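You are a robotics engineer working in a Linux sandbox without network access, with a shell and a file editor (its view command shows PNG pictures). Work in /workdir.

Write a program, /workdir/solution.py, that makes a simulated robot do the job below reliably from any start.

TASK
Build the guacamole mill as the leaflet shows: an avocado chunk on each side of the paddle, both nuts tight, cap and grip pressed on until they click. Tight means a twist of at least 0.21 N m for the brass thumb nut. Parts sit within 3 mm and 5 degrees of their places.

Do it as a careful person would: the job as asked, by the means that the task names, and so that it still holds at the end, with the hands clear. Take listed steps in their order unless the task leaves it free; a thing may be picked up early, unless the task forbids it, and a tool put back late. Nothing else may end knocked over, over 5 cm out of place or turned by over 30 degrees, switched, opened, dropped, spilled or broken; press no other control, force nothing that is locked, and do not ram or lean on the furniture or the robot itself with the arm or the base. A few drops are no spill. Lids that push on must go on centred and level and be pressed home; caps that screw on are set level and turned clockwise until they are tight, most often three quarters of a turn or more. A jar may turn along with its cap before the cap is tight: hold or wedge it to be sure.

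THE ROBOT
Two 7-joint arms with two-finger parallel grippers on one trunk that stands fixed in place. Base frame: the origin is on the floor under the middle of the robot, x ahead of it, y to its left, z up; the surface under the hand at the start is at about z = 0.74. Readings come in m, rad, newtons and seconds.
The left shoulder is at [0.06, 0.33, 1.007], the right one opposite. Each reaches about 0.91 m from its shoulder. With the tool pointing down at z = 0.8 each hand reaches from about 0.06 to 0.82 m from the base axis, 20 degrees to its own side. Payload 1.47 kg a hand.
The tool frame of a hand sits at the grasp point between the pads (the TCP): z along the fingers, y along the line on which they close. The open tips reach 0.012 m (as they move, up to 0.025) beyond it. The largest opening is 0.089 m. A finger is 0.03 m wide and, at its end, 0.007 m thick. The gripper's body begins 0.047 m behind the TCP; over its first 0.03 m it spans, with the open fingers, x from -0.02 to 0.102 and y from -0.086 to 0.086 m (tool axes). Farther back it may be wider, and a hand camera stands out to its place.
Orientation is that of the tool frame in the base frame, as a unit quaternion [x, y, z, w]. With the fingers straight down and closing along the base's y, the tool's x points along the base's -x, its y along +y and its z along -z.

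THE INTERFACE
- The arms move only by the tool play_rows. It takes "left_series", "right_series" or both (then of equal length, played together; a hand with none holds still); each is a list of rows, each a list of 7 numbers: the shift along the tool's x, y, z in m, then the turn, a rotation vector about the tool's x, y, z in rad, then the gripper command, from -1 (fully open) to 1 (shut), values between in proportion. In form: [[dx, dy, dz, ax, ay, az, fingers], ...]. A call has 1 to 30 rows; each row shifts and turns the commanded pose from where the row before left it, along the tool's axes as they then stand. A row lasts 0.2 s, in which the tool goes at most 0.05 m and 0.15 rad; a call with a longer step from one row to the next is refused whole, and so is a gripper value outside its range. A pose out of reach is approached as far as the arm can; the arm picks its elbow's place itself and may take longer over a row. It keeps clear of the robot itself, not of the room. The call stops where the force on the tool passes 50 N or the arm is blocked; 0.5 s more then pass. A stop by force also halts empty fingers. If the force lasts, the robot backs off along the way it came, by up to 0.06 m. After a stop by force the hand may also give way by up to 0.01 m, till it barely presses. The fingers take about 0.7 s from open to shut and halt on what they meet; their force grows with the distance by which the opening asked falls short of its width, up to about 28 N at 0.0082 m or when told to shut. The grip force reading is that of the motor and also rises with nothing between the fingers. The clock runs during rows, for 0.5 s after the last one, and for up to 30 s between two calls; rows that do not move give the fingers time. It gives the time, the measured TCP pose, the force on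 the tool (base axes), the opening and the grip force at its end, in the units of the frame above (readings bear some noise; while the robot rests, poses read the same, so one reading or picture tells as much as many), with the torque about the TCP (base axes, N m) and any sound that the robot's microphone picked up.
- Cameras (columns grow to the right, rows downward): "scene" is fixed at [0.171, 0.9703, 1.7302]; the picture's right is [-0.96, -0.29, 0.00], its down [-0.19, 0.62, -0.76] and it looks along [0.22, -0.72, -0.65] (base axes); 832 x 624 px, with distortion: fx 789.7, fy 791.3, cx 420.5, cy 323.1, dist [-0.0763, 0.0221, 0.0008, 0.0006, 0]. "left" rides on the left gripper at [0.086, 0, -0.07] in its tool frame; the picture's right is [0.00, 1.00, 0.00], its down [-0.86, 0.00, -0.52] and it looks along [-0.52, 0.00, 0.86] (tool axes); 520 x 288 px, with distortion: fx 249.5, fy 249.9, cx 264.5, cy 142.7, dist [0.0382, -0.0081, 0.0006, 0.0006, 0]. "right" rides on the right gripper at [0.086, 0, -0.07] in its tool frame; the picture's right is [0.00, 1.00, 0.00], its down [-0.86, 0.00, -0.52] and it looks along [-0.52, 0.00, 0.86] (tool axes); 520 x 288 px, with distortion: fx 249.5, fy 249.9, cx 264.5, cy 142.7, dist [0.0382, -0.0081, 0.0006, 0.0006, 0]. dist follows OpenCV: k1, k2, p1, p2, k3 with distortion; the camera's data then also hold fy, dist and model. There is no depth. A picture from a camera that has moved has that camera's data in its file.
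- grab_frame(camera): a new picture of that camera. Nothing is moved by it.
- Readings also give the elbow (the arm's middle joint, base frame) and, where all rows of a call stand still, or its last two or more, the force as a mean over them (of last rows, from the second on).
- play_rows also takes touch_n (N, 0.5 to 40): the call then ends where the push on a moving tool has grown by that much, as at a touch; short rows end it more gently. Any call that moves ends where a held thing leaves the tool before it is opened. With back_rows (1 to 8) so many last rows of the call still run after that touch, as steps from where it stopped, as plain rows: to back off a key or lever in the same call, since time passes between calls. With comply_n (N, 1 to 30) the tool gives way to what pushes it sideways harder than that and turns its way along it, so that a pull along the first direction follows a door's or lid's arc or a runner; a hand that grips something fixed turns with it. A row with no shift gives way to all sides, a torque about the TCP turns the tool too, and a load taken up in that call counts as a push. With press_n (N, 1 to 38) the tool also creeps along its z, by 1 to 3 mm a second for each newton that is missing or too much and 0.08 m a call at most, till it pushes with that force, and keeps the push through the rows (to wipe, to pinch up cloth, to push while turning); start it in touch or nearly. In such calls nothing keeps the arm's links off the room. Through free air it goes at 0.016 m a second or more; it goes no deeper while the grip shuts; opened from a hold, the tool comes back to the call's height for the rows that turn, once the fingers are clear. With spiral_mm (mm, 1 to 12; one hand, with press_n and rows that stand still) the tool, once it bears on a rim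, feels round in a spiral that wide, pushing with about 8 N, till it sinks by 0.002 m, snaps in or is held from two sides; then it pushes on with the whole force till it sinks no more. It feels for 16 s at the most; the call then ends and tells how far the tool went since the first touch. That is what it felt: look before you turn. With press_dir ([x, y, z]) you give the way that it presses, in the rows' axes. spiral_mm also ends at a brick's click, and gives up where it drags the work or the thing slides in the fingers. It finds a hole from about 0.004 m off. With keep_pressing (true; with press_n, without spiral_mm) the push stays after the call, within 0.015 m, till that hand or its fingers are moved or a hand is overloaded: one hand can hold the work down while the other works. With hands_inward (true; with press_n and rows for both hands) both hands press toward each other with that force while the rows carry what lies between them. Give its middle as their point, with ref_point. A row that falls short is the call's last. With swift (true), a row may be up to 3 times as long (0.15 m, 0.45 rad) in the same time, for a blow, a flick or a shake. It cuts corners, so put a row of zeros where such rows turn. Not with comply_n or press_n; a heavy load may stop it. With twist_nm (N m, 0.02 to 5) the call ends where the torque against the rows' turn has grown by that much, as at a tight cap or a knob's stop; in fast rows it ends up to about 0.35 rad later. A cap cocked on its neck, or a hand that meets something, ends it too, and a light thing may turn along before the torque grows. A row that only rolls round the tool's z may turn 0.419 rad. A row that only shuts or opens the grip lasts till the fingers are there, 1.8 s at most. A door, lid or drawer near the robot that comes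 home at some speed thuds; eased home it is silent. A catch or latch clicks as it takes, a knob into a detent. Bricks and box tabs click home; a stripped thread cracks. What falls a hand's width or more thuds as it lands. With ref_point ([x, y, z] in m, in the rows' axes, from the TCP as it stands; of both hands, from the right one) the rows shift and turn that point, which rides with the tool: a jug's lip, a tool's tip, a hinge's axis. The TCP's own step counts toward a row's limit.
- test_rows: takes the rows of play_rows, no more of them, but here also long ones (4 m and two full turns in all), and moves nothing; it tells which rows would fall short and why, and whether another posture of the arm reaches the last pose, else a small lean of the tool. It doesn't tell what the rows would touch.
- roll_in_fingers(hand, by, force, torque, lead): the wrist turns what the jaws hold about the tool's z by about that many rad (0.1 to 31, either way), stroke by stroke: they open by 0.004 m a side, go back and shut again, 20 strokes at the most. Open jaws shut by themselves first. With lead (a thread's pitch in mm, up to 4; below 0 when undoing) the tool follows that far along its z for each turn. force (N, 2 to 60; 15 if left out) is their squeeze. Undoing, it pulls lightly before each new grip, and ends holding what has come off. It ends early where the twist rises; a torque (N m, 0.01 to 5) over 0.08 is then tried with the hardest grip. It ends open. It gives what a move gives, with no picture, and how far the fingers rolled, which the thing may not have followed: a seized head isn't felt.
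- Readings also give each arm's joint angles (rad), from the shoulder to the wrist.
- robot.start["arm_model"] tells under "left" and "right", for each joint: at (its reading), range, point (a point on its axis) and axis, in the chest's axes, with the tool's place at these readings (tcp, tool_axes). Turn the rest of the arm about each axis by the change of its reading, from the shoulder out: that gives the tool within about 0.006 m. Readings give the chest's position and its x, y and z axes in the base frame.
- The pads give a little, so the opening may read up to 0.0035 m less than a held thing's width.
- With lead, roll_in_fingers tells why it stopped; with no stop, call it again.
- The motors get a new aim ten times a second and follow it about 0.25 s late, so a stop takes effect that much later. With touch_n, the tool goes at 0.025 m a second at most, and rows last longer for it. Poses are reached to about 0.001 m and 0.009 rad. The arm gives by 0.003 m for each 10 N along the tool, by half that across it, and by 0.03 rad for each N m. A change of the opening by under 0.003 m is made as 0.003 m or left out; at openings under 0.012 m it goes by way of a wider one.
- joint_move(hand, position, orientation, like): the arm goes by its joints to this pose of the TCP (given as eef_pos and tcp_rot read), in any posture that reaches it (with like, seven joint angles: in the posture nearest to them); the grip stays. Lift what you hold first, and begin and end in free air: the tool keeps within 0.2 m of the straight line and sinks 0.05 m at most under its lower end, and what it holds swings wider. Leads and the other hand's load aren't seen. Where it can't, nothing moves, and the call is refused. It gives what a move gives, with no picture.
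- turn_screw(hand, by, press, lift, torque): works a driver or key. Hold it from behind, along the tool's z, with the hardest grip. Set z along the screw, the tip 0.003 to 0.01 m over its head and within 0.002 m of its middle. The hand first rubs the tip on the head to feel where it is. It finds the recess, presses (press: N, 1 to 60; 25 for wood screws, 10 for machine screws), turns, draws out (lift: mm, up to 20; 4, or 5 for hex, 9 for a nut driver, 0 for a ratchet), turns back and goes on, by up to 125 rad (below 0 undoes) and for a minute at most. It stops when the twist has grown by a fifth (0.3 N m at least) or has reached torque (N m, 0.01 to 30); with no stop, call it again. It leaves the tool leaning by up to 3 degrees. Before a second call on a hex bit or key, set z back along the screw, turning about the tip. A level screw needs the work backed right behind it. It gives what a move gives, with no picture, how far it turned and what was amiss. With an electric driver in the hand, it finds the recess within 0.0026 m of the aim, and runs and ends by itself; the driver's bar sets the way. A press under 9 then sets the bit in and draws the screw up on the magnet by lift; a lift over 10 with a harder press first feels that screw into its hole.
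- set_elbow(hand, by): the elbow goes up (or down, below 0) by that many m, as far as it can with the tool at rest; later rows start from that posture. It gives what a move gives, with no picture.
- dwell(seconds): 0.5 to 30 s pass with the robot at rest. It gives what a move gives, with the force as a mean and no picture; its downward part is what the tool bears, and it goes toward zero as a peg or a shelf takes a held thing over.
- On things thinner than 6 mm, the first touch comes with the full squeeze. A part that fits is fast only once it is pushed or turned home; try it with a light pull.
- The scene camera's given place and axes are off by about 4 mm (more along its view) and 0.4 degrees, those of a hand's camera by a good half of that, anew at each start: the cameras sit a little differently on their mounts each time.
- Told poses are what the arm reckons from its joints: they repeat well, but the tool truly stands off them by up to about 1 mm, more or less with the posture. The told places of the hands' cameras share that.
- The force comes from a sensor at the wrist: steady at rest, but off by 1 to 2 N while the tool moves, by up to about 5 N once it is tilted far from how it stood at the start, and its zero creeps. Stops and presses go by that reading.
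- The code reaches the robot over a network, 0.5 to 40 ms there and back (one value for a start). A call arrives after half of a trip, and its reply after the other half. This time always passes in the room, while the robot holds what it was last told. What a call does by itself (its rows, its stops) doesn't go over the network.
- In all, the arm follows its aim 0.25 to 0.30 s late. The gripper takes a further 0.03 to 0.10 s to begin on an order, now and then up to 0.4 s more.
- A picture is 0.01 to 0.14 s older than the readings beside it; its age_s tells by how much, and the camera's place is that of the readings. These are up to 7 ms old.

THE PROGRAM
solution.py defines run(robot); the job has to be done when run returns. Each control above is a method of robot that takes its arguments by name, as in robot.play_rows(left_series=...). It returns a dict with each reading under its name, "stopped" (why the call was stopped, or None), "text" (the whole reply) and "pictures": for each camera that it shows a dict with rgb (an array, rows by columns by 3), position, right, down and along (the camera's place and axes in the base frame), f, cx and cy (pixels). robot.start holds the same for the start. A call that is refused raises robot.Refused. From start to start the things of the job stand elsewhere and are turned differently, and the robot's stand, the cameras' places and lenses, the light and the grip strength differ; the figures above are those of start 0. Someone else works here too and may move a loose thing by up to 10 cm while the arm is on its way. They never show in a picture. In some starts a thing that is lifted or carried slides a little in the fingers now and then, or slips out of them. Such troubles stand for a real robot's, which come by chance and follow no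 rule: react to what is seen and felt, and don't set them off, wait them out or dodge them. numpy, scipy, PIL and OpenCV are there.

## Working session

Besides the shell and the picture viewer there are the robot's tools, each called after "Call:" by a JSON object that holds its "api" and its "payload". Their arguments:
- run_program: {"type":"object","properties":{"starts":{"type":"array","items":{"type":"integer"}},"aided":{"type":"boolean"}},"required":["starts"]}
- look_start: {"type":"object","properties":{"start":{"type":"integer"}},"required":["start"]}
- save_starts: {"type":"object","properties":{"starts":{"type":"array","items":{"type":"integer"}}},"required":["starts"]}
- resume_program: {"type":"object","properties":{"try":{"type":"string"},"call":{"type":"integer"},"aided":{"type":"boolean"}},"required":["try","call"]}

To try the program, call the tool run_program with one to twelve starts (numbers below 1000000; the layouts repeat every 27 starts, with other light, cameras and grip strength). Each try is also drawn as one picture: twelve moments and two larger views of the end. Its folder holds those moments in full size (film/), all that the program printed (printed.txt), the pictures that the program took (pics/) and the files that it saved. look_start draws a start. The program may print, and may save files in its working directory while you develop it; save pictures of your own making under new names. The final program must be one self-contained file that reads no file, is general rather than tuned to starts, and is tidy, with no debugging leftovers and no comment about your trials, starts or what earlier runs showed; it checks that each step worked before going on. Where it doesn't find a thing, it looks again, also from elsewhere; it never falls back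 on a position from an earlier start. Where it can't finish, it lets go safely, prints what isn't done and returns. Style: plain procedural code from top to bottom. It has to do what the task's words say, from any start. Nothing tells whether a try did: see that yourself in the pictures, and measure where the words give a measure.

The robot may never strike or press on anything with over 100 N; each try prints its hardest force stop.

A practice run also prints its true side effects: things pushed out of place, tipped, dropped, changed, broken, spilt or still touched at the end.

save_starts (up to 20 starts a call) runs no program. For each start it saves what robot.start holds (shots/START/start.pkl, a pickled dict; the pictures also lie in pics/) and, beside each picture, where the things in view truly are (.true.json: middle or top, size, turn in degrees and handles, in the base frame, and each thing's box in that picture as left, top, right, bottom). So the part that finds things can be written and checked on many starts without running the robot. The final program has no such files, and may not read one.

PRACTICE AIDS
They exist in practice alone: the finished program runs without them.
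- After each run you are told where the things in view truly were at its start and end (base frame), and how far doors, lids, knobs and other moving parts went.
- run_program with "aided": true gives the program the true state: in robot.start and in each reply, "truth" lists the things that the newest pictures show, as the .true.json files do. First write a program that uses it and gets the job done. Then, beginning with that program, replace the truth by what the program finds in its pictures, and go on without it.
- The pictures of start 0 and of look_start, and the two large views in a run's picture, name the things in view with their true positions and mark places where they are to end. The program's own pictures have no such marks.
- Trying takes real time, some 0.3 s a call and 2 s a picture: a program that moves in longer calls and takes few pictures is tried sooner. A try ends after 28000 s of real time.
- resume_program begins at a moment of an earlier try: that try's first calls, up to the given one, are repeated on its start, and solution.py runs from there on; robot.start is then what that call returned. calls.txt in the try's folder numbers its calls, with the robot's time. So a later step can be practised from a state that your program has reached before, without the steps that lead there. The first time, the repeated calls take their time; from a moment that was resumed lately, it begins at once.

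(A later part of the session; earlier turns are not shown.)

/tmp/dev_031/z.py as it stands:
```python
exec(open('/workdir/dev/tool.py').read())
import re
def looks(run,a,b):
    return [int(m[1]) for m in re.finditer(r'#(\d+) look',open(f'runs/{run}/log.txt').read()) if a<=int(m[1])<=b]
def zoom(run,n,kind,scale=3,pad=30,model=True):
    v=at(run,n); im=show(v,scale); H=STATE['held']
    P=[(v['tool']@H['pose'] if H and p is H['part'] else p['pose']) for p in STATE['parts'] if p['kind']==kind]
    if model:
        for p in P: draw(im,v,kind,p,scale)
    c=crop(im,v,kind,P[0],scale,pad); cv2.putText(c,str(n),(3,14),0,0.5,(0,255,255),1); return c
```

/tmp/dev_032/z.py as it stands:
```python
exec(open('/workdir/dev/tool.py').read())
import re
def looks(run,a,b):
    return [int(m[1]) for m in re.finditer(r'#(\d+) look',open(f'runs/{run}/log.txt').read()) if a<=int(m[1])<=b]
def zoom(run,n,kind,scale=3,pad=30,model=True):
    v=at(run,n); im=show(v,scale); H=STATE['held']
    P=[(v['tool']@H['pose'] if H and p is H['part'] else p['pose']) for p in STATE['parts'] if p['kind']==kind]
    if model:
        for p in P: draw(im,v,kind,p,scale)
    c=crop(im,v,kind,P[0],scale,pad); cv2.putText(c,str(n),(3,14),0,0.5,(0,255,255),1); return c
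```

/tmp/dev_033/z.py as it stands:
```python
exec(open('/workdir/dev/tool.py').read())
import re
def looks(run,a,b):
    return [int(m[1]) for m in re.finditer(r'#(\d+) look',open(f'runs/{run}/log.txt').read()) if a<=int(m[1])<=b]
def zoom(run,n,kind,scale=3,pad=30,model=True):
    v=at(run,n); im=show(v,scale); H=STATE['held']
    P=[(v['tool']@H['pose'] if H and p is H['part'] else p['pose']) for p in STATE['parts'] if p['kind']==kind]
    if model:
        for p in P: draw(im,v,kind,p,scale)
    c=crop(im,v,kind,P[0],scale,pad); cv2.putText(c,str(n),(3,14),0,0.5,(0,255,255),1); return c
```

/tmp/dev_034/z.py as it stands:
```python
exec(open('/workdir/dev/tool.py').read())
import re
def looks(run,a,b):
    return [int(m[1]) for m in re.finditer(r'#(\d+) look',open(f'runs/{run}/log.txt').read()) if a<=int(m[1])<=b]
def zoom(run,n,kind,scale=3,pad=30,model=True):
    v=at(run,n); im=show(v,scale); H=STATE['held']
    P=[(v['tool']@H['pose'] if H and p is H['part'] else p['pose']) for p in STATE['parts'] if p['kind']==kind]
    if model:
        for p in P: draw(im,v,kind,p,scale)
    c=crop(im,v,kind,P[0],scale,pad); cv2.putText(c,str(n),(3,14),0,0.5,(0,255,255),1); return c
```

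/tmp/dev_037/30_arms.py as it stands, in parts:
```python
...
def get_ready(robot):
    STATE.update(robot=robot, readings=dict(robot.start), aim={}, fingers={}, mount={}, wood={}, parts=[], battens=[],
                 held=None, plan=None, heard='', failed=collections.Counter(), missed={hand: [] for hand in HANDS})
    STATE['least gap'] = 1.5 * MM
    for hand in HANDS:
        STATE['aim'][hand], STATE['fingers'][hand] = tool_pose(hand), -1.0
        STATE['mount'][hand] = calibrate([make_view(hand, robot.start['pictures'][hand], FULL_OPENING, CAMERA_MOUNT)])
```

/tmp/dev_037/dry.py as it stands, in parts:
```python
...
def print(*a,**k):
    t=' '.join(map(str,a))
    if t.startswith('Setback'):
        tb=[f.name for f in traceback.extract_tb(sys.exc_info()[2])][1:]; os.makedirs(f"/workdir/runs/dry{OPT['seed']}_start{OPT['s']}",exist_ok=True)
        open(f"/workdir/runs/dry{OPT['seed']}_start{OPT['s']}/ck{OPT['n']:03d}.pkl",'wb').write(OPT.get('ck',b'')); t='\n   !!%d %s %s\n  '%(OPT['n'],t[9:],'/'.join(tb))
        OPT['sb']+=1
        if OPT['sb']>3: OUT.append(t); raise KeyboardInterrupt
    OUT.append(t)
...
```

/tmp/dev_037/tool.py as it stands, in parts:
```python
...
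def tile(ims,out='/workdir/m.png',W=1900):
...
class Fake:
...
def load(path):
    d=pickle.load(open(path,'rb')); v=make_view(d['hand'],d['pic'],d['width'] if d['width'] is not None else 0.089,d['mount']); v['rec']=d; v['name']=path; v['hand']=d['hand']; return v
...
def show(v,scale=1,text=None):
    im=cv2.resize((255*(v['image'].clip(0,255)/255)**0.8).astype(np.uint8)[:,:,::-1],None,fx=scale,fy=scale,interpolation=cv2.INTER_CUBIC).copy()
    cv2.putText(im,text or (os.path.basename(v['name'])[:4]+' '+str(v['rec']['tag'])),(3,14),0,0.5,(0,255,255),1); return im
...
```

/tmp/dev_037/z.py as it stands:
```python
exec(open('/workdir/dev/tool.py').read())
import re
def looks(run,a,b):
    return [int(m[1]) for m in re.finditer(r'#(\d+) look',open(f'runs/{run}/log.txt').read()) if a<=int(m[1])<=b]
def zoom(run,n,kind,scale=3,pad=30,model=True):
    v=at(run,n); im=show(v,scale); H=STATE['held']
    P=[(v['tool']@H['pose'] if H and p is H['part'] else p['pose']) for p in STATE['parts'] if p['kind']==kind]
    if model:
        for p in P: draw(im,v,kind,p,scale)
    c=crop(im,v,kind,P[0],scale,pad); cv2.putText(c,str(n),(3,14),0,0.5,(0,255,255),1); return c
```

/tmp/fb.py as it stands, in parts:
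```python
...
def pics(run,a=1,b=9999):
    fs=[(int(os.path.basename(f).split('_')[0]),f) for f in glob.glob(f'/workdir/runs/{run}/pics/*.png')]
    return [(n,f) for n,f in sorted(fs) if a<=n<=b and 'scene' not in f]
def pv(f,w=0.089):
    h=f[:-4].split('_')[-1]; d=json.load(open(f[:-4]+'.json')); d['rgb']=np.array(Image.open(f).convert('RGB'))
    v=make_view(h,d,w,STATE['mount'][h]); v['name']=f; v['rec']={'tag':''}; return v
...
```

Call:
{"api": "resume_program", "payload": {"try": "037_start420", "call": 364}}

```text
start 420: the program ran to its end; ended at 707 s after 7 calls; force stops 0; side effects: none; picture: runs/039_start420/film.png
truly, at the start (base frame, m): mill base middle [0.465, 0.05, 0.852], turned -90.0 degrees; little blue bowl middle [0.49, -0.17, 0.78], turned -90.0 degrees; long spacer middle [0.589, -0.201, 0.777], turned -130.0 degrees; short spacer middle [0.479, -0.412, 0.749], turned 170.0 degrees; long spacer middle [0.46, -0.28, 0.789], turned -90.0 degrees; short spacer middle [0.306, -0.373, 0.782], turned -162.0 degrees; hopper deck middle [0.485, 0.34, 0.767], turned -90.0 degrees; steel hopper middle [0.306, 0.425, 0.785], turned -142.0 degrees; sieve disc middle [0.264, 0.244, 0.761], turned 82.0 degrees; mashing paddle middle [0.38, -0.295, 0.816], turned -90.0 degrees; peeled avocado chunk middle [0.372, -0.15, 0.766], turned -90.0 degrees; peeled avocado chunk middle [0.302, -0.15, 0.766], turned -90.0 degrees; bearing bridge middle [0.345, 0.05, 0.768], turned -90.0 degrees; black crank middle [0.28, 0.119, 0.777], turned -90.0 degrees; brass thumb nut middle [0.376, -0.375, 0.759], turned 28.0 degrees; brass thumb nut middle [0.304, -0.21, 0.759], turned -5.0 degrees
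truly, at the end (base frame, m): mill base middle [0.465, 0.05, 0.852], turned -90.0 degrees; little blue bowl middle [0.466, 0.05, 0.802], turned -31.0 degrees; short spacer middle [0.479, -0.412, 0.749], turned 170.0 degrees; long spacer middle [0.465, -0.042, 0.811], turned -67.0 degrees; short spacer middle [0.306, -0.373, 0.782], turned -162.0 degrees; hopper deck middle [0.464, 0.05, 0.855], turned 90.0 degrees; steel hopper middle [0.465, 0.049, 0.876], turned 157.0 degrees; sieve disc middle [0.466, 0.049, 0.856], turned 52.0 degrees; mashing paddle middle [0.466, 0.05, 0.914], turned -90.0 degrees; peeled avocado chunk middle [0.372, -0.15, 0.766], turned -90.0 degrees; peeled avocado chunk middle [0.433, 0.049, 0.864], turned 90.0 degrees; bearing bridge middle [0.647, -0.25, 0.747], turned -90.0 degrees; black crank middle [0.28, 0.119, 0.777], turned -90.0 degrees; brass thumb nut middle [0.376, -0.375, 0.759], turned 28.0 degrees; brass thumb nut middle [0.304, -0.21, 0.759], turned -5.0 degrees; brass shaft cap middle [0.696, -0.279, 0.749], turned -62.0 degrees
.0, 'left_joint angles': [-0.86, -0.546, 0.005, 2.044, 0.0, 1.642, -0.056], 'left_elbow': [-0.01, 0.249, 1.285], 'right_eef_pos': [0.3331, -0.1508, 0.8631], 'right_tcp_rot': [0.963, -0.001, 0.269, 0.0], 'right_ft_force': [-0.5, -1.1, -0.9], 'right_ft_torque': [0.15, -0.14, 0.07], 'right_width': 0.0455, 'right_gripper_force': 0.1, 'right_joint angles': [0.527, -0.543, 0.126, 3.002, -0.84, 0.344, 1.405], 'right_elbow': [-0.036, -0.3781, 1.2851], 'chest position': [0.0001, 0.0001, 1.0069], 'chest axes': [[1.0, 0.0, 0.0], [0.0, 1.0, 0.0], [0.0, 0.0, 1.0]], 'taken': ''}
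start tcp [ 0.333 -0.151  0.863] q [ 0.527 -0.543  0.126  3.002 -0.84   0.344  1.405] elbow [-0.036 -0.378  1.285] wall gaps [0.147 0.223 0.299 0.374] model [ 0.64  -0.535  0.     2.988 -0.948  0.392  1.479]
[[ 0.855 -0.002  0.518  0.333]
 [-0.002 -1.    -0.001 -0.151]
 [ 0.518 -0.001 -0.855  0.863]
 [ 0.     0.     0.     1.   ]]
up None tcp [ 0.334 -0.15   0.892] q [ 0.639 -0.651  0.052  2.985 -0.707  0.475  1.272] elbow [-0.051 -0.409  1.272] wall gaps [0.116 0.209 0.301 0.374] model [ 0.687 -0.648  0.     2.978 -0.761  0.495  1.312]
up None tcp [ 0.334 -0.15   0.921] q [ 0.707 -0.74   0.021  2.948 -0.62   0.6    1.187] elbow [-0.062 -0.432  1.259] wall gaps [0.093 0.198 0.304 0.374] model [ 0.725 -0.74   0.     2.945 -0.641  0.607  1.201]
up stopped in row 1 (right hand): the arm was blocked (forearm on something outside); the commanded pose is now the measured one tcp [ 0.334 -0.15   0.938] q [ 0.663 -0.777  0.084  2.923 -0.51   0.639  1.096] elbow [-0.075 -0.43   1.253] wall gaps [0.095 0.201 0.308 0.375] model [ 0.744 -0.772  0.     2.915 -0.601  0.671  1.161]
elbow None tcp [ 0.334 -0.15   0.938] q [ 0.663 -0.777  0.084  2.923 -0.511  0.637  1.096] elbow [-0.075 -0.43   1.253] wall gaps [0.095 0.201 0.308 0.375] model [ 0.742 -0.773  0.     2.917 -0.599  0.668  1.159]
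elbow None tcp [ 0.334 -0.15   0.938] q [ 0.663 -0.777  0.084  2.923 -0.511  0.637  1.096] elbow [-0.075 -0.43   1.253] wall gaps [0.095 0.201 0.308 0.375] model [ 0.742 -0.773  0.     2.917 -0.599  0.668  1.159]
up None tcp [ 0.334 -0.15   0.943] q [ 0.67  -0.787  0.079  2.915 -0.503  0.656  1.086] elbow [-0.076 -0.433  1.251] wall gaps [0.092 0.2   0.308 0.375] model [ 0.747 -0.784  0.     2.908 -0.587  0.686  1.148]
swing tcp [ 0.334 -0.15   0.943] q [ 0.717 -0.784  0.03   2.909 -0.557  0.675  1.127] elbow [-0.069 -0.44   1.252] wall gaps [0.085 0.196 0.306 0.375] model [ 0.748 -0.782  0.     2.906 -0.589  0.689  1.149]
```

```bash
cd /workdir; cp /tmp/solution_037.py solution.py; for s in 418 420 422; do python3 - $s <<'E'
import sys,glob,json,numpy as np
s=sys.argv[1]
for f in sorted(glob.glob(f'/workdir/runs/037_start{s}/pics/*_[lr]*.json'),key=lambda f:int(f.split('/')[-1].split('_')[0])):
    d=json.load(open(f)); n=int(f.split('/')[-1].split('_')[0])
    print(n,end=' ')
print()
E
done; sed -n 150,220p dev/50_seeing.py; sed -n 283,318p dev/50_seeing.py
```

```text
0 0 6 8 11 16 18 22 25 29 36 42 48 56 75 80 84 90 97 115 120 126 131 141 156 161 168 173 180 191 197 204 210 217 228 234 240 246 252 266 269 272 278 284 297 301 307 312 318 331 336 340 346 351 357 370 375 382 389 395 399 412 416 421 428 435 441 446 458 462 466 472 477 483 497 502 507 512 518 533 538 541 546 552 570 574 576 579 588 590 592 594 597 602 608 616 618 621 625 631 637 656 659 661 664 669 675 691 694 700 705 711 723 727 733 736 741 749 760 763 768 775 780 785 797 820 822 
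0 0 5 7 9 15 17 21 24 28 34 40 46 53 74 79 85 90 98 113 118 124 129 139 154 159 166 171 178 190 196 204 210 216 226 230 236 241 248 262 266 269 274 281 293 298 302 307 313 319 332 336 340 345 352 364 368 375 382 389 393 405 410 
0 0 4 6 8 14 16 20 25 29 36 42 48 56 74 79 83 89 96 111 116 124 129 137 152 157 164 170 178 189 193 200 206 212 228 232 235 240 247 260 264 271 276 283 294 299 303 309 314 322 335 340 347 354 361 365 377 382 388 395 405 417 421 424 430 436 450 454 458 463 472 489 493 499 504 510 528 531 533 536 541 548 564 567 571 573 575 579 584 590 599 603 607 612 621 636 639 645 650 656 668 673 675 680 685 691 697 703 705 707 716 720 725 730 736 748 752 757 763 768 773 785 809 811 
                found.append((part_rows(view, part['kind'], pose, reach), 10 + 4 * index, middle_of(part)))
            for rows, column, centre in found:
                effect = np.zeros((len(rows), len(error)))
                effect[:, :6], effect[:, column] = -effect_on(rows, view['eye'][:3, 3], view['eye'][:3, :3]), 1
                if centre is not None:
                    effect[:, column - 3:column] = effect_on(rows, centre, np.eye(3))[:, [0, 1, 5]]
                effects.append(effect)
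                offsets.append(rows[:, 6] - error[column])
                weights.append((rows[:, 7] > 0.2) / len(views) if centre is None else 0.04 * rows[:, 7] * rows[:, 8])
        error += robust_step(np.vstack(effects), np.hstack(offsets), np.hstack(weights), spread, error, reach)[0]
    return CAMERA_MOUNT @ frame(error[:3], turn(error[3:6]))


def calibrate(views, parts=()):
    """The camera's true mount on the tool, by which the pictures are corrected. A poor fit is begun anew from other guesses."""
    mount = fit_mount(views, parts, np.zeros(3), (14, 8, 4, 3, 3))
    if finger_match(views, mount) < 0.6:
        others = [fit_mount(views, parts, MM * np.array([x, y, z]), (6, 5, 4, 3, 3))
                  for x in (-6, -3, 0, 3, 6) for y in (-4, 0, 4) for z in (-4, 4)]
        mount = max([mount, *others], key=lambda other: finger_match(views, other) + 0.12 * (other is mount))
    for view in views:
        view['eye'] = view['tool'] @ mount
    return mount


def clear_pixels(view):
    """The pixels that look at the table top and not at a finger, the leaflet or the mill, or its parts of the colour sought."""
    if 'clear' not in view:
        height, width = view['image'].shape[:2]
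        mask = np.zeros((height, width), np.uint8)
        mask[4:-4, 4:-4] = 1
        if 'bench' in STATE:
            spots = on_level(view, np.stack(np.meshgrid(np.arange(width), np.arange(height)), -1), TABLE_TOP)
            local = apply(inverse(STATE['bench']), spots)
            mask &= (local[..., 0] > TABLE_EDGE + 3 * MM) & (local[..., 1] > WALL + 10 * MM)
        for low, high in finger_boxes(view['opening']):
            box = np.stack(np.meshgrid(*np.transpose([low - 1.5 * MM, high + 1.5 * MM])), -1).reshape(-1, 3)
            cv2.fillConvexPoly(mask, cv2.convexHull(project(view, apply(view['tool'], box)).astype(np.int32)), 0)
        for part in STATE['parts']:
            if part['placed'] and (part['kind'] == 'leaflet' or view.get('sought') in (None, KINDS[part['kind']]['colour'])):
                for solid in KINDS[part['kind']]['solids'] if part['kind'] == 'base' else [KINDS[part['kind']]['body']]:
                    cv2.fillConvexPoly(mask, cv2.convexHull(np.int32(project(view, apply(part['pose'], solid)))), 0)
        view['clear'] = mask.astype(np.float32)
    return view['clear']


def silhouette(kind, to_pixels, size):
    """A part's main colour as a mask, and a band beside it."""
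    shape = np.zeros(size, np.uint8)
    for value, pieces in ((1, KINDS[kind]['solids']), (0, KINDS[kind]['holes'])):
        for piece in pieces:
            cv2.fillConvexPoly(shape, cv2.convexHull(np.int32(to_pixels(piece) * 16)), value, shift=4)
    return shape, cv2.dilate(shape, np.ones((13, 13))) - cv2.dilate(shape, np.ones((3, 3)))


def cover(kind, pose, views):
    """How well a part's shape covers a patch of its colour and no more, from 0 to 1."""
    scores, weights = [0.0], [0.1]
    for view in views:
        points = apply(pose, np.vstack(KINDS[kind]['solids']))
        pixels = project(view, points)
        low, high = np.int32(np.maximum([pixels.min(0) - 8, pixels.max(0) + 9], 0))
        window = np.s_[low[1]:high[1], low[0]:high[0]]
        clear, like = clear_pixels(view)[window], likeness(view, KINDS[kind]['colour'])[window]
        if clear.any():
            inside, beside = silhouette(kind, lambda piece: project(view, apply(pose, piece)) - low, clear.shape) * clear
            scores.append((like * inside).sum() / (inside.sum() + 1) - 1.5 * (like * beside).sum() / (beside.sum() + 1))
            weights.append(sample(clear_pixels(view), pixels[None]).mean() ** 2)
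    return np.average(scores, weights=weights)


    """Where a kind of part seems to be in some pictures, as new parts."""
    found = []
    for lying in {lean == 90 for lean, _ in KINDS[kind]['rests']}:
        for spot, angle, _ in seeds(kind, views, 90 * lying):
            for lean, level in [rest for rest in KINDS[kind]['rests'] if (rest[0] == 90) == lying]:
                count = 8 if lean % 180 else 1 if KINDS[kind]['turns'] > 2 else 4
                poses = [resting(kind, spot, angle + 2 * np.pi * k / count, lean, level) for k in range(count)]
                scores = [cover(kind, pose, views) if can_rest(kind, pose, 10 * MM) else 0 for pose in poses]
                for index in np.argsort(scores)[-2:]:
                    if scores[index] > 0.05:
                        pose, score = settle(kind, poses[index], views)
                        if score > 0.4 and can_rest(kind, pose):
                            found.append({'kind': kind, 'pose': pose, 'score': score, 'placed': False})
    return found


def askew_part(kind, spot, angle, views):
    """A new part near a spot, in the pose in which it shows best in some pictures, however it lies or leans."""
    angles = np.arange(8) * np.pi / 4
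    leans = angles[:5] if KINDS[kind]['turns'] > 1 else angles
    turns = [turn(Z * (angle + heading)) @ turn(Y * lean) for heading in angles for lean in leans]
    poses = [frame(spot - axes @ KINDS[kind]['middle'], axes) for axes in turns]
    poses.sort(key=lambda pose: -cover(kind, pose, views))
    poses = [fit(kind, pose, views, (8, 8, 12), (20, 20, 20), reaches=(12, 7, 4, 2))[0] for pose in poses[:20]]
    poses = [fit(kind, pose, views, (3, 3, 3), (8, 8, 8), reaches=(3, 2))[0] for pose in poses]
    scores = [0.7 * sharpness(kind, pose, views) + 0.4 * cover(kind, pose, views) for pose in poses]
    return {'kind': kind, 'pose': poses[np.argmax(scores)], 'score': max(scores), 'placed': False, 'askew': True}


def is_borne(part):
    """Whether a part lies on the bench or on something, and not in the air or in the table."""
    points = body_of(part)
    return points[:, 2].min() > TABLE_TOP - 4 * MM and (
        (points[:, 2] - ground(points)).min() < 12 * MM or cKDTree(obstacles()).query(points)[0].min() < 7 * MM)
```

```bash
cd /workdir; for r in runs/03[123]_start*; do [ -f $r/log.txt ] && awk -v r=$r '/===== /{on=($0~/chunk/)} on&&/in hand/{ih=ih" | "$0} on&&/ height /{h=$0} on&&/ plan /{ih="";pl=$0} on&&/off chunk/{n=split(ih,a," \\| "); gsub(/ +/," ",a[n]); gsub(/ +/," ",pl); print substr(r,6),n-1,$4,$5,"::",pl,"::",substr(a[n],1,75)}' $r/log.txt; done | sort -k3 -n | awk 'NR%3==0 || $3>0.003' | cut -c1-170
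```

```text
032_start290 2 0.0005 3.4 ::  661.9 plan right 6.26 0.064 tool lean 13 ::  701.7 in hand 0.8 [-0.0001 -0. 0.0002] [0.1 0.1 0.2] [ 0.52 0.44 0.02 -0.0
031_start285 3 0.0007 0.0 ::  846.1 plan left 7.65 0.054000000000000006 tool lean 13 ::  902.1 in hand 0.67 [-0.0001 -0. 0. ] [ 0.1 0. -0. ] [ 0.45 0.29 0.31 -0.06
032_start312 2 0.0008 3.1 ::  693.0 plan right 7.78 0.048 tool lean 11 ::  737.4 in hand 0.52 [-0. -0. -0.0082] [-0. 0.1 0. ] [0.07 0.25 0.09 0.25 0.
032_start293 2 0.0011 3.0 ::  662.4 plan right 6.61 0.054000000000000006 tool lean 13 ::  703.9 in hand 0.65 [0.0002 0.0002 0.0004] [ 0.2 -0.4 -0.1] [ 0.4 0.24 0.03
031_start280 2 0.0013 0.3 ::  587.1 plan right 5.78 0.064 tool lean 13 ::  623.9 in hand 0.77 [-0.0001 0. -0.0005] [0.1 0. 0. ] [ 0.41 0.33 0.25 -0.0
032_start300 2 0.0014 0.5 ::  675.6 plan right 6.3 0.064 tool lean 13 ::  716.5 in hand 0.84 [-0. 0.0002 -0.0002] [ 0.2 -0.1 -0. ] [0.51 0.41 0.3 0.
033_start350 2 0.0015 4.2 ::  732.7 plan right 9.85 0.048 tool lean 8 ::  774.5 in hand 0.76 [-0.0004 0.0002 -0.0015] [ 0.3 0.3 -0.1] [ 0.45 0.37 0.
032_start312 2 0.0016 2.5 ::  761.4 plan right 8.0 0.064 tool lean 11 ::  805.0 in hand 0.64 [-0.0009 -0.0001 -0.0009] [-0.2 1.3 0.2] [0.29 0.28 0.2
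032_start295 2 0.0017 0.4 ::  609.8 plan right 7.05 0.054000000000000006 tool lean 13 ::  653.6 in hand 0.88 [-0. -0.0001 -0.0003] [ 0. -0.2 0.1] [ 0.49 0.41 0.39 -
032_start293 2 0.0018 0.1 ::  740.0 plan right 6.61 0.064 tool lean 13 ::  781.1 in hand 0.79 [0.0001 0.0002 0.0003] [ 0.2 -0.2 -0. ] [ 0.52 0.42 0.0
033_start346 2 0.0018 0.8 ::  860.0 plan right 6.81 0.064 tool lean 13 ::  907.7 in hand 0.79 [-0.0001 0.0003 -0.0003] [ 0.3 -0. -0.1] [ 0.49 0.4 0.2
032_start302 3 0.0019 2.1 ::  656.2 plan right 5.79 0.064 tool lean 13 ::  710.5 in hand 0.81 [-0.0001 0.0001 -0.0002] [0.1 0. 0.1] [ 0.54 0.44 0.39 
031_start271 2 0.002 1.2 ::  558.7 plan right 8.43 0.048 tool lean 13 ::  592.1 in hand 0.89 [ 0. 0.0001 -0.0004] [ 0.2 -0.2 0.1] [ 0.55 0.44 0.03 -
033_start344 2 0.002 3.3 ::  667.1 plan right 6.23 0.064 tool lean 13 ::  709.0 in hand 0.77 [-0.0001 0.0001 -0. ] [ 0. -0.1 0.1] [ 0.52 0.44 0.14 -
031_start276 2 0.0022 0.5 ::  589.2 plan right 5.94 0.064 tool lean 13 ::  630.9 in hand 0.59 [-0.0001 0.0001 -0.0003] [ 0.2 -0. -0.1] [ 0.39 0.32 0.
032_start289 2 0.0023 0.2 ::  576.9 plan right 5.77 0.064 tool lean 13 ::  621.7 in hand 0.73 [-0.0001 0.0002 -0.0004] [ 0.3 -0.1 -0. ] [0.49 0.42 0.
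031_start276 2 0.0024 2.0 ::  657.1 plan right 7.37 0.054000000000000006 tool lean 13 ::  696.2 in hand 0.44 [0. 0.0001 0. ] [ 0.1 -0.1 -0. ] [ 0.36 0.28 0. -0.03 0
033_start324 3 0.0025 2.6 ::  597.9 plan right 6.55 0.054000000000000006 tool lean 13 ::  642.0 in hand 0.7 [ 0.0001 -0.0001 -0.0001] [ 0. -0.3 0. ] [ 0.51 0.43 0.0
031_start285 2 0.0028 1.4 ::  989.9 plan left 8.61 0.048 tool lean 13 :: 1029.4 in hand 0.53 [0. 0. 0.0003] [ 0.1 -0.2 0. ] [ 0.35 0.24 0.02 -0.04 0
031_start287 2 0.0029 3.3 ::  503.2 plan right 6.98 0.054000000000000006 tool lean 13 ::  542.1 in hand 0.76 [ 0.0008 0.0001 -0.0045] [ 0.1 -3. -0.1] [0.19 0.41 0.4
033_start346 3 0.0031 4.7 ::  704.9 plan right 6.38 0.064 tool lean 13 ::  755.8 in hand 0.58 [ 0. 0. -0.] [ 0.1 -0.2 -0.1] [ 0.49 0.4 -0.01 -0.03 0.
031_start286 2 0.0032 0.4 ::  645.8 plan right 6.3 0.064 tool lean 13 ::  677.3 in hand 0.65 [-0. 0.0001 0.0002] [ 0.3 -0.1 -0. ] [ 0.48 0.38 0.05 -
032_start294 3 0.0036 0.7 ::  584.3 plan right 6.09 0.064 tool lean 13 ::  637.1 in hand 0.82 [-0. 0.0001 -0.0001] [ 0.2 -0.1 0. ] [ 0.57 0.5 0.43 -0
033_start335 3 0.0037 3.4 ::  614.1 plan right 5.85 0.064 tool lean 13 ::  665.9 in hand 0.61 [ 0. -0.0001 0. ] [ 0. -0.2 0.1] [ 0.48 0.39 -0.02 -0.0
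031_start278 3 0.0038 0.1 ::  491.4 plan right 5.92 0.064 tool lean 13 ::  538.1 in hand 0.82 [-0.0003 0.0002 -0.0002] [ 0.2 0.3 -0.1] [ 0.48 0.38 0.
033_start329 3 0.0038 0.7 ::  601.7 plan right 5.96 0.064 tool lean 13 ::  653.3 in hand 0.64 [ 0.0001 -0.0001 -0. ] [ 0. -0.2 0.1] [ 0.44 0.31 0.01 
033_start336 3 0.0039 0.5 ::  725.4 plan right 5.86 0.064 tool lean 13 ::  782.2 in hand 0.78 [0.0001 0. 0. ] [ 0. -0.3 0.1] [ 0.55 0.47 -0.01 -0.01 
033_start325 3 0.004 0.6 ::  568.6 plan right 6.57 0.054000000000000006 tool lean 13 ::  616.8 in hand 0.79 [-0.0001 -0.0001 -0.0002] [-0. 0.1 0.1] [ 0.53 0.44 0.0
032_start289 3 0.0042 0.7 ::  647.4 plan right 5.74 0.064 tool lean 13 ::  694.9 in hand 0.65 [ 0.0001 -0. -0. ] [ 0. -0.3 0. ] [ 0.49 0.39 -0.02 -0.
032_start289 3 0.0043 0.5 ::  647.4 plan right 5.74 0.064 tool lean 13 ::  694.9 in hand 0.65 [ 0.0001 -0. -0. ] [ 0. -0.3 0. ] [ 0.49 0.39 -0.02 -0.
032_start289 3 0.0043 0.6 ::  647.4 plan right 5.74 0.064 tool lean 13 ::  694.9 in hand 0.65 [ 0.0001 -0. -0. ] [ 0. -0.3 0. ] [ 0.49 0.39 -0.02 -0.
032_start290 3 0.0045 0.5 ::  575.4 plan right 5.73 0.064 tool lean 13 ::  624.1 in hand 0.61 [0. 0. 0.] [ 0.1 -0.1 0. ] [ 0.53 0.44 -0.02 -0.03 0.45
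032_start290 3 0.0047 0.8 ::  575.4 plan right 5.73 0.064 tool lean 13 ::  624.1 in hand 0.61 [0. 0. 0.] [ 0.1 -0.1 0. ] [ 0.53 0.44 -0.02 -0.03 0.45
032_start290 3 0.0047 1.3 ::  575.4 plan right 5.73 0.064 tool lean 13 ::  624.1 in hand 0.61 [0. 0. 0.] [ 0.1 -0.1 0. ] [ 0.53 0.44 -0.02 -0.03 0.45
```

```bash
cd /workdir; for r in 032_start290 033_start325; do echo == $r; awk '/===== /{on=($0~/chunk/)} on' runs/$r/log.txt | grep -E "plan|hover|in hand|line|height|measure (chunk|paddle|deck)|off chunk|look" | grep -v "close look" | cut -c1-150 | head -48; done; sed -n 1,131p dev/50_seeing.py | grep -n "def settle" -A14
```

```text
== 032_start290
 575.4 #301 look right
 575.4 plan right 5.73 0.064 tool lean 13
 593.9 #307 look right
 593.9 hover chunk 0.84 [ 0.0003  0.0007 -0.0001] 0
 601.4 #314 look right
 601.4 in hand 0.24 [0.0001 0.0003 0.0005] [ 0.2 -0.1 -0.1] [0.14]
 615.5 #320 look right
 615.5 in hand 0.65 [ 0.0018 -0.0003 -0.001 ] [-0.1 -6.2  0.3] [0.42 0.34 0.09 0.06 0.44]
 624.1 #324 look right
 624.1 in hand 0.61 [0. 0. 0.] [ 0.1 -0.1  0. ] [ 0.53  0.44 -0.02 -0.03  0.45]
 627.1 line [-0.0001  0.0005  0.0087] [-0.2719 -0.2144 -0.2938]
 627.9 line [-0.0001 -0.0002  0.0075] [0.2422 0.0127 0.2299]
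 628.8 line [-0.0002  0.0004  0.0048] [-0.1465  0.2413 -0.1905]
 630.1 height -0.0003 [0.0002 0.0002] False
 640.3 #336 look right
 640.3 measure deck 0.9 [ 0.5157 -0.0987  0.8495] [-0.     -0.0005  0.0001] -179.7
 640.3 measure paddle 0.89 [ 0.5164 -0.0977  0.8505] [-0.0001 -0.0001 -0.    ] 0.3
 640.3 measure chunk 0.42 [ 0.5487 -0.0975  0.8505] [0.0045 0.0003 0.    ] -1.1
 640.3 off chunk 0.0047 1.3
 640.3 #337 look right
 640.3 #338 look left
 647.6 #342 look right
 647.6 measure deck 0.9 [ 0.5158 -0.0986  0.8496] [0.0001 0.0001 0.0001] -179.7
 647.6 measure paddle 0.88 [ 0.5164 -0.0974  0.8506] [-0.0002  0.0001 -0.    ] 0.3
 647.6 measure chunk 0.4 [ 0.5487 -0.0973  0.8506] [-0.0001  0.0001 -0.    ] -0.5
 647.6 off chunk 0.0047 0.8
 647.6 #343 look right
 647.6 #344 look left
 654.9 #348 look right
 654.9 measure deck 0.9 [ 0.5158 -0.0983  0.8497] [-0.      0.0002  0.0001] -179.8
 654.9 measure paddle 0.87 [ 0.5161 -0.0972  0.8507] [-0.0002 -0.     -0.    ] 0.4
 654.9 measure chunk 0.4 [ 0.5484 -0.097   0.8507] [-0.0003  0.0001 -0.    ] -0.0
 654.9 off chunk 0.0045 0.5
 661.9 #352 look right
 661.9 plan right 6.26 0.064 tool lean 13
 679.9 #358 look right
 679.9 hover chunk 0.84 [ 0.0002  0.0009 -0.0001] 0
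 687.4 #365 look right
 687.4 in hand 0.52 [-0.0001  0.0007  0.0001] [ 0.4 -0.1 -0.2] [0.31]
 701.7 #371 look right
 701.7 in hand 0.8 [-0.0001 -0.      0.0002] [0.1 0.1 0.2] [ 0.52  0.44  0.02 -0.01  0.45]
 705.2 line [-0.0007  0.0001  0.0094] [-0.0829 -0.0111 -0.1221]
 706.1 line [ 0.0009 -0.0005  0.0069] [-0.0213 -0.0092  0.3465]
 707.0 line [-0.0007  0.0003  0.0051] [-0.0829 -0.0111 -0.1221]
 708.3 height -0.0011 [-0.0005  0.0002] False
 720.8 #383 look right
 720.8 measure deck 0.9 [ 0.5162 -0.0987  0.8498] [ 0.0004 -0.0004  0.0001] -179.7
 720.8 measure paddle 0.88 [ 0.5167 -0.0977  0.8508] [ 0.0001 -0.0001 -0.    ] 0.2
== 033_start325
 568.6 #305 look right
 568.6 plan right 6.57 0.054000000000000006 tool lean 13
 590.2 #311 look right
 590.2 hover chunk 0.91 [ 0.0002 -0.0003  0.0001] 0
 597.9 #318 look right
 597.9 in hand 0.3 [ 0.0001  0.0002 -0.0007] [ 0.1 -0.1 -0. ] [0.23]
 609.9 #325 look right
 609.9 in hand 0.78 [ 0.0023 -0.0001 -0.0006] [ 0.1 -6.   0. ] [ 0.43  0.26  0.1  -0.02  0.44]
 616.8 #329 look right
 616.8 in hand 0.79 [-0.0001 -0.0001 -0.0002] [-0.   0.1  0.1] [ 0.53  0.44  0.03 -0.07  0.44]
 620.4 line [-0.0001  0.0001  0.0089] [ 0.0028  0.112  -0.3724]
 621.2 line [-0.0003  0.0001  0.0065] [-0.0519 -0.002   0.2092]
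 621.9 line [-0.0002  0.0002  0.0055] [-0.0519 -0.002   0.2092]
 623.5 height -0.0007 [-0.  0.] False
 634.4 #341 look right
 634.4 measure deck 0.9 [ 0.5642 -0.0408  0.8495] [ 0.0003 -0.0001 -0.    ] 179.0
 634.4 measure paddle 0.86 [ 0.5665 -0.0404  0.8502] [-0.     -0.0001 -0.    ] -1.3
 634.4 measure chunk 0.49 [ 0.5973 -0.0407  0.8502] [ 0.0039  0.0005 -0.    ] -2.0
 634.4 off chunk 0.004 0.6
 639.1 #345 look right
 639.1 plan right 8.44 0.048 tool lean 13
 655.3 #351 look right
 655.3 hover chunk 0.95 [ 0.0004  0.0001 -0.0002] 0
 663.4 #358 look right
 663.4 in hand 0.6 [-0.      0.0006  0.0001] [ 0.3 -0.1 -0.2] [0.38]
 678.0 #364 look right
 678.0 in hand 0.73 [ 0.0024 -0.0003 -0.0034] [ 0.  -7.   0.1] [0.43 0.35 0.3  0.05 0.44]
 686.6 #368 look right
 686.6 in hand 0.73 [-0.      0.0001  0.    ] [ 0.2 -0.1 -0.1] [ 0.48  0.41  0.24 -0.06  0.41]
 690.3 line [ 0.0001 -0.0002  0.0091] [-0.3732 -0.3406  0.0971]
 691.3 line [-0.0004  0.0003  0.0069] [0.1003 0.2354 0.0245]
 692.0 line [-0.0002 -0.0006  0.0048] [0.1003 0.2354 0.0245]
 693.4 height -0.0003 [-0. -0.] False
 706.8 #380 look right
 706.8 measure deck 0.91 [ 0.5643 -0.041   0.8495] [ 0.0002 -0.0002 -0.    ] 179.0
 706.8 measure paddle 0.85 [ 0.5665 -0.0408  0.8502] [-0.0002 -0.0002 -0.    ] -1.3
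 706.8 measure chunk 0.48 [ 0.5975 -0.041   0.8502] [ 0.     -0.0001 -0.    ] -1.9
 706.8 measure chunk 0.46 [ 0.5358 -0.0405  0.8502] [-0.0016 -0.0003 -0.    ] -178.7
 706.8 off chunk 0.0016 2.6
```

```bash
cd /workdir; python3 - <<'E'
exec(open('/tmp/fb.py').read())
get_ready(Fake(420%27))
ims=[]
for run,ns in (('037_start420',(375,382,389,393,405)),('037_start418',(382,389,395,399,412)),('037_start422',(382,388,395,405,417))):
    for n,f in pics(run,ns[0],ns[-1]):
        v=pv(f); im=show(v,1.5,run[-3:]+' %d'%n); ims.append(im[60:432,210:590].copy()); cv2.putText(ims[-1],run[-3:]+' %d'%n,(3,14),0,0.5,(0,255,255),1)
        print(run,n,v['tool'][:3,3],v['tool'][:3,2])
tile(ims,W=1930)
E
```

```text
037_start420 375 [ 0.2966 -0.151   0.8489] [-0.1891 -0.0097 -0.9819]
037_start420 382 [ 0.2967 -0.1508  0.7889] [-0.1899  0.0024 -0.9818]
037_start420 389 [0.4425 0.0475 0.9443] [ 0.1865 -0.0066 -0.9824]
037_start420 393 [0.438  0.0481 0.9423] [ 0.179  -0.0025 -0.9838]
037_start420 405 [0.4266 0.0491 0.9845] [ 0.5153  0.0013 -0.857 ]
037_start418 382 [ 0.4164 -0.1999  0.8483] [-0.227  -0.0051 -0.9739]
037_start418 389 [ 0.4161 -0.2003  0.7881] [-0.2285 -0.0012 -0.9735]
037_start418 395 [ 0.5364 -0.0014  0.9445] [-0.2241 -0.0037 -0.9745]
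037_start418 399 [ 0.5378 -0.0016  0.9448] [-0.2161  0.0019 -0.9764]
037_start418 412 [0.4809 0.0178 0.9842] [ 0.4456 -0.2586 -0.8571]
037_start422 382 [ 0.4188 -0.2676  0.8625] [ 0.4488  0.2629 -0.8541]
037_start422 388 [ 0.4501 -0.2494  0.8471] [-0.1376 -0.0023 -0.9905]
037_start422 395 [ 0.4505 -0.2497  0.7881] [-0.1391  0.0002 -0.9903]
037_start422 405 [ 0.6406 -0.0477  0.9449] [-0.1398  0.0079 -0.9902]
037_start422 417 [ 0.577  -0.0581  0.9836] [ 0.5013  0.1337 -0.8549]
```

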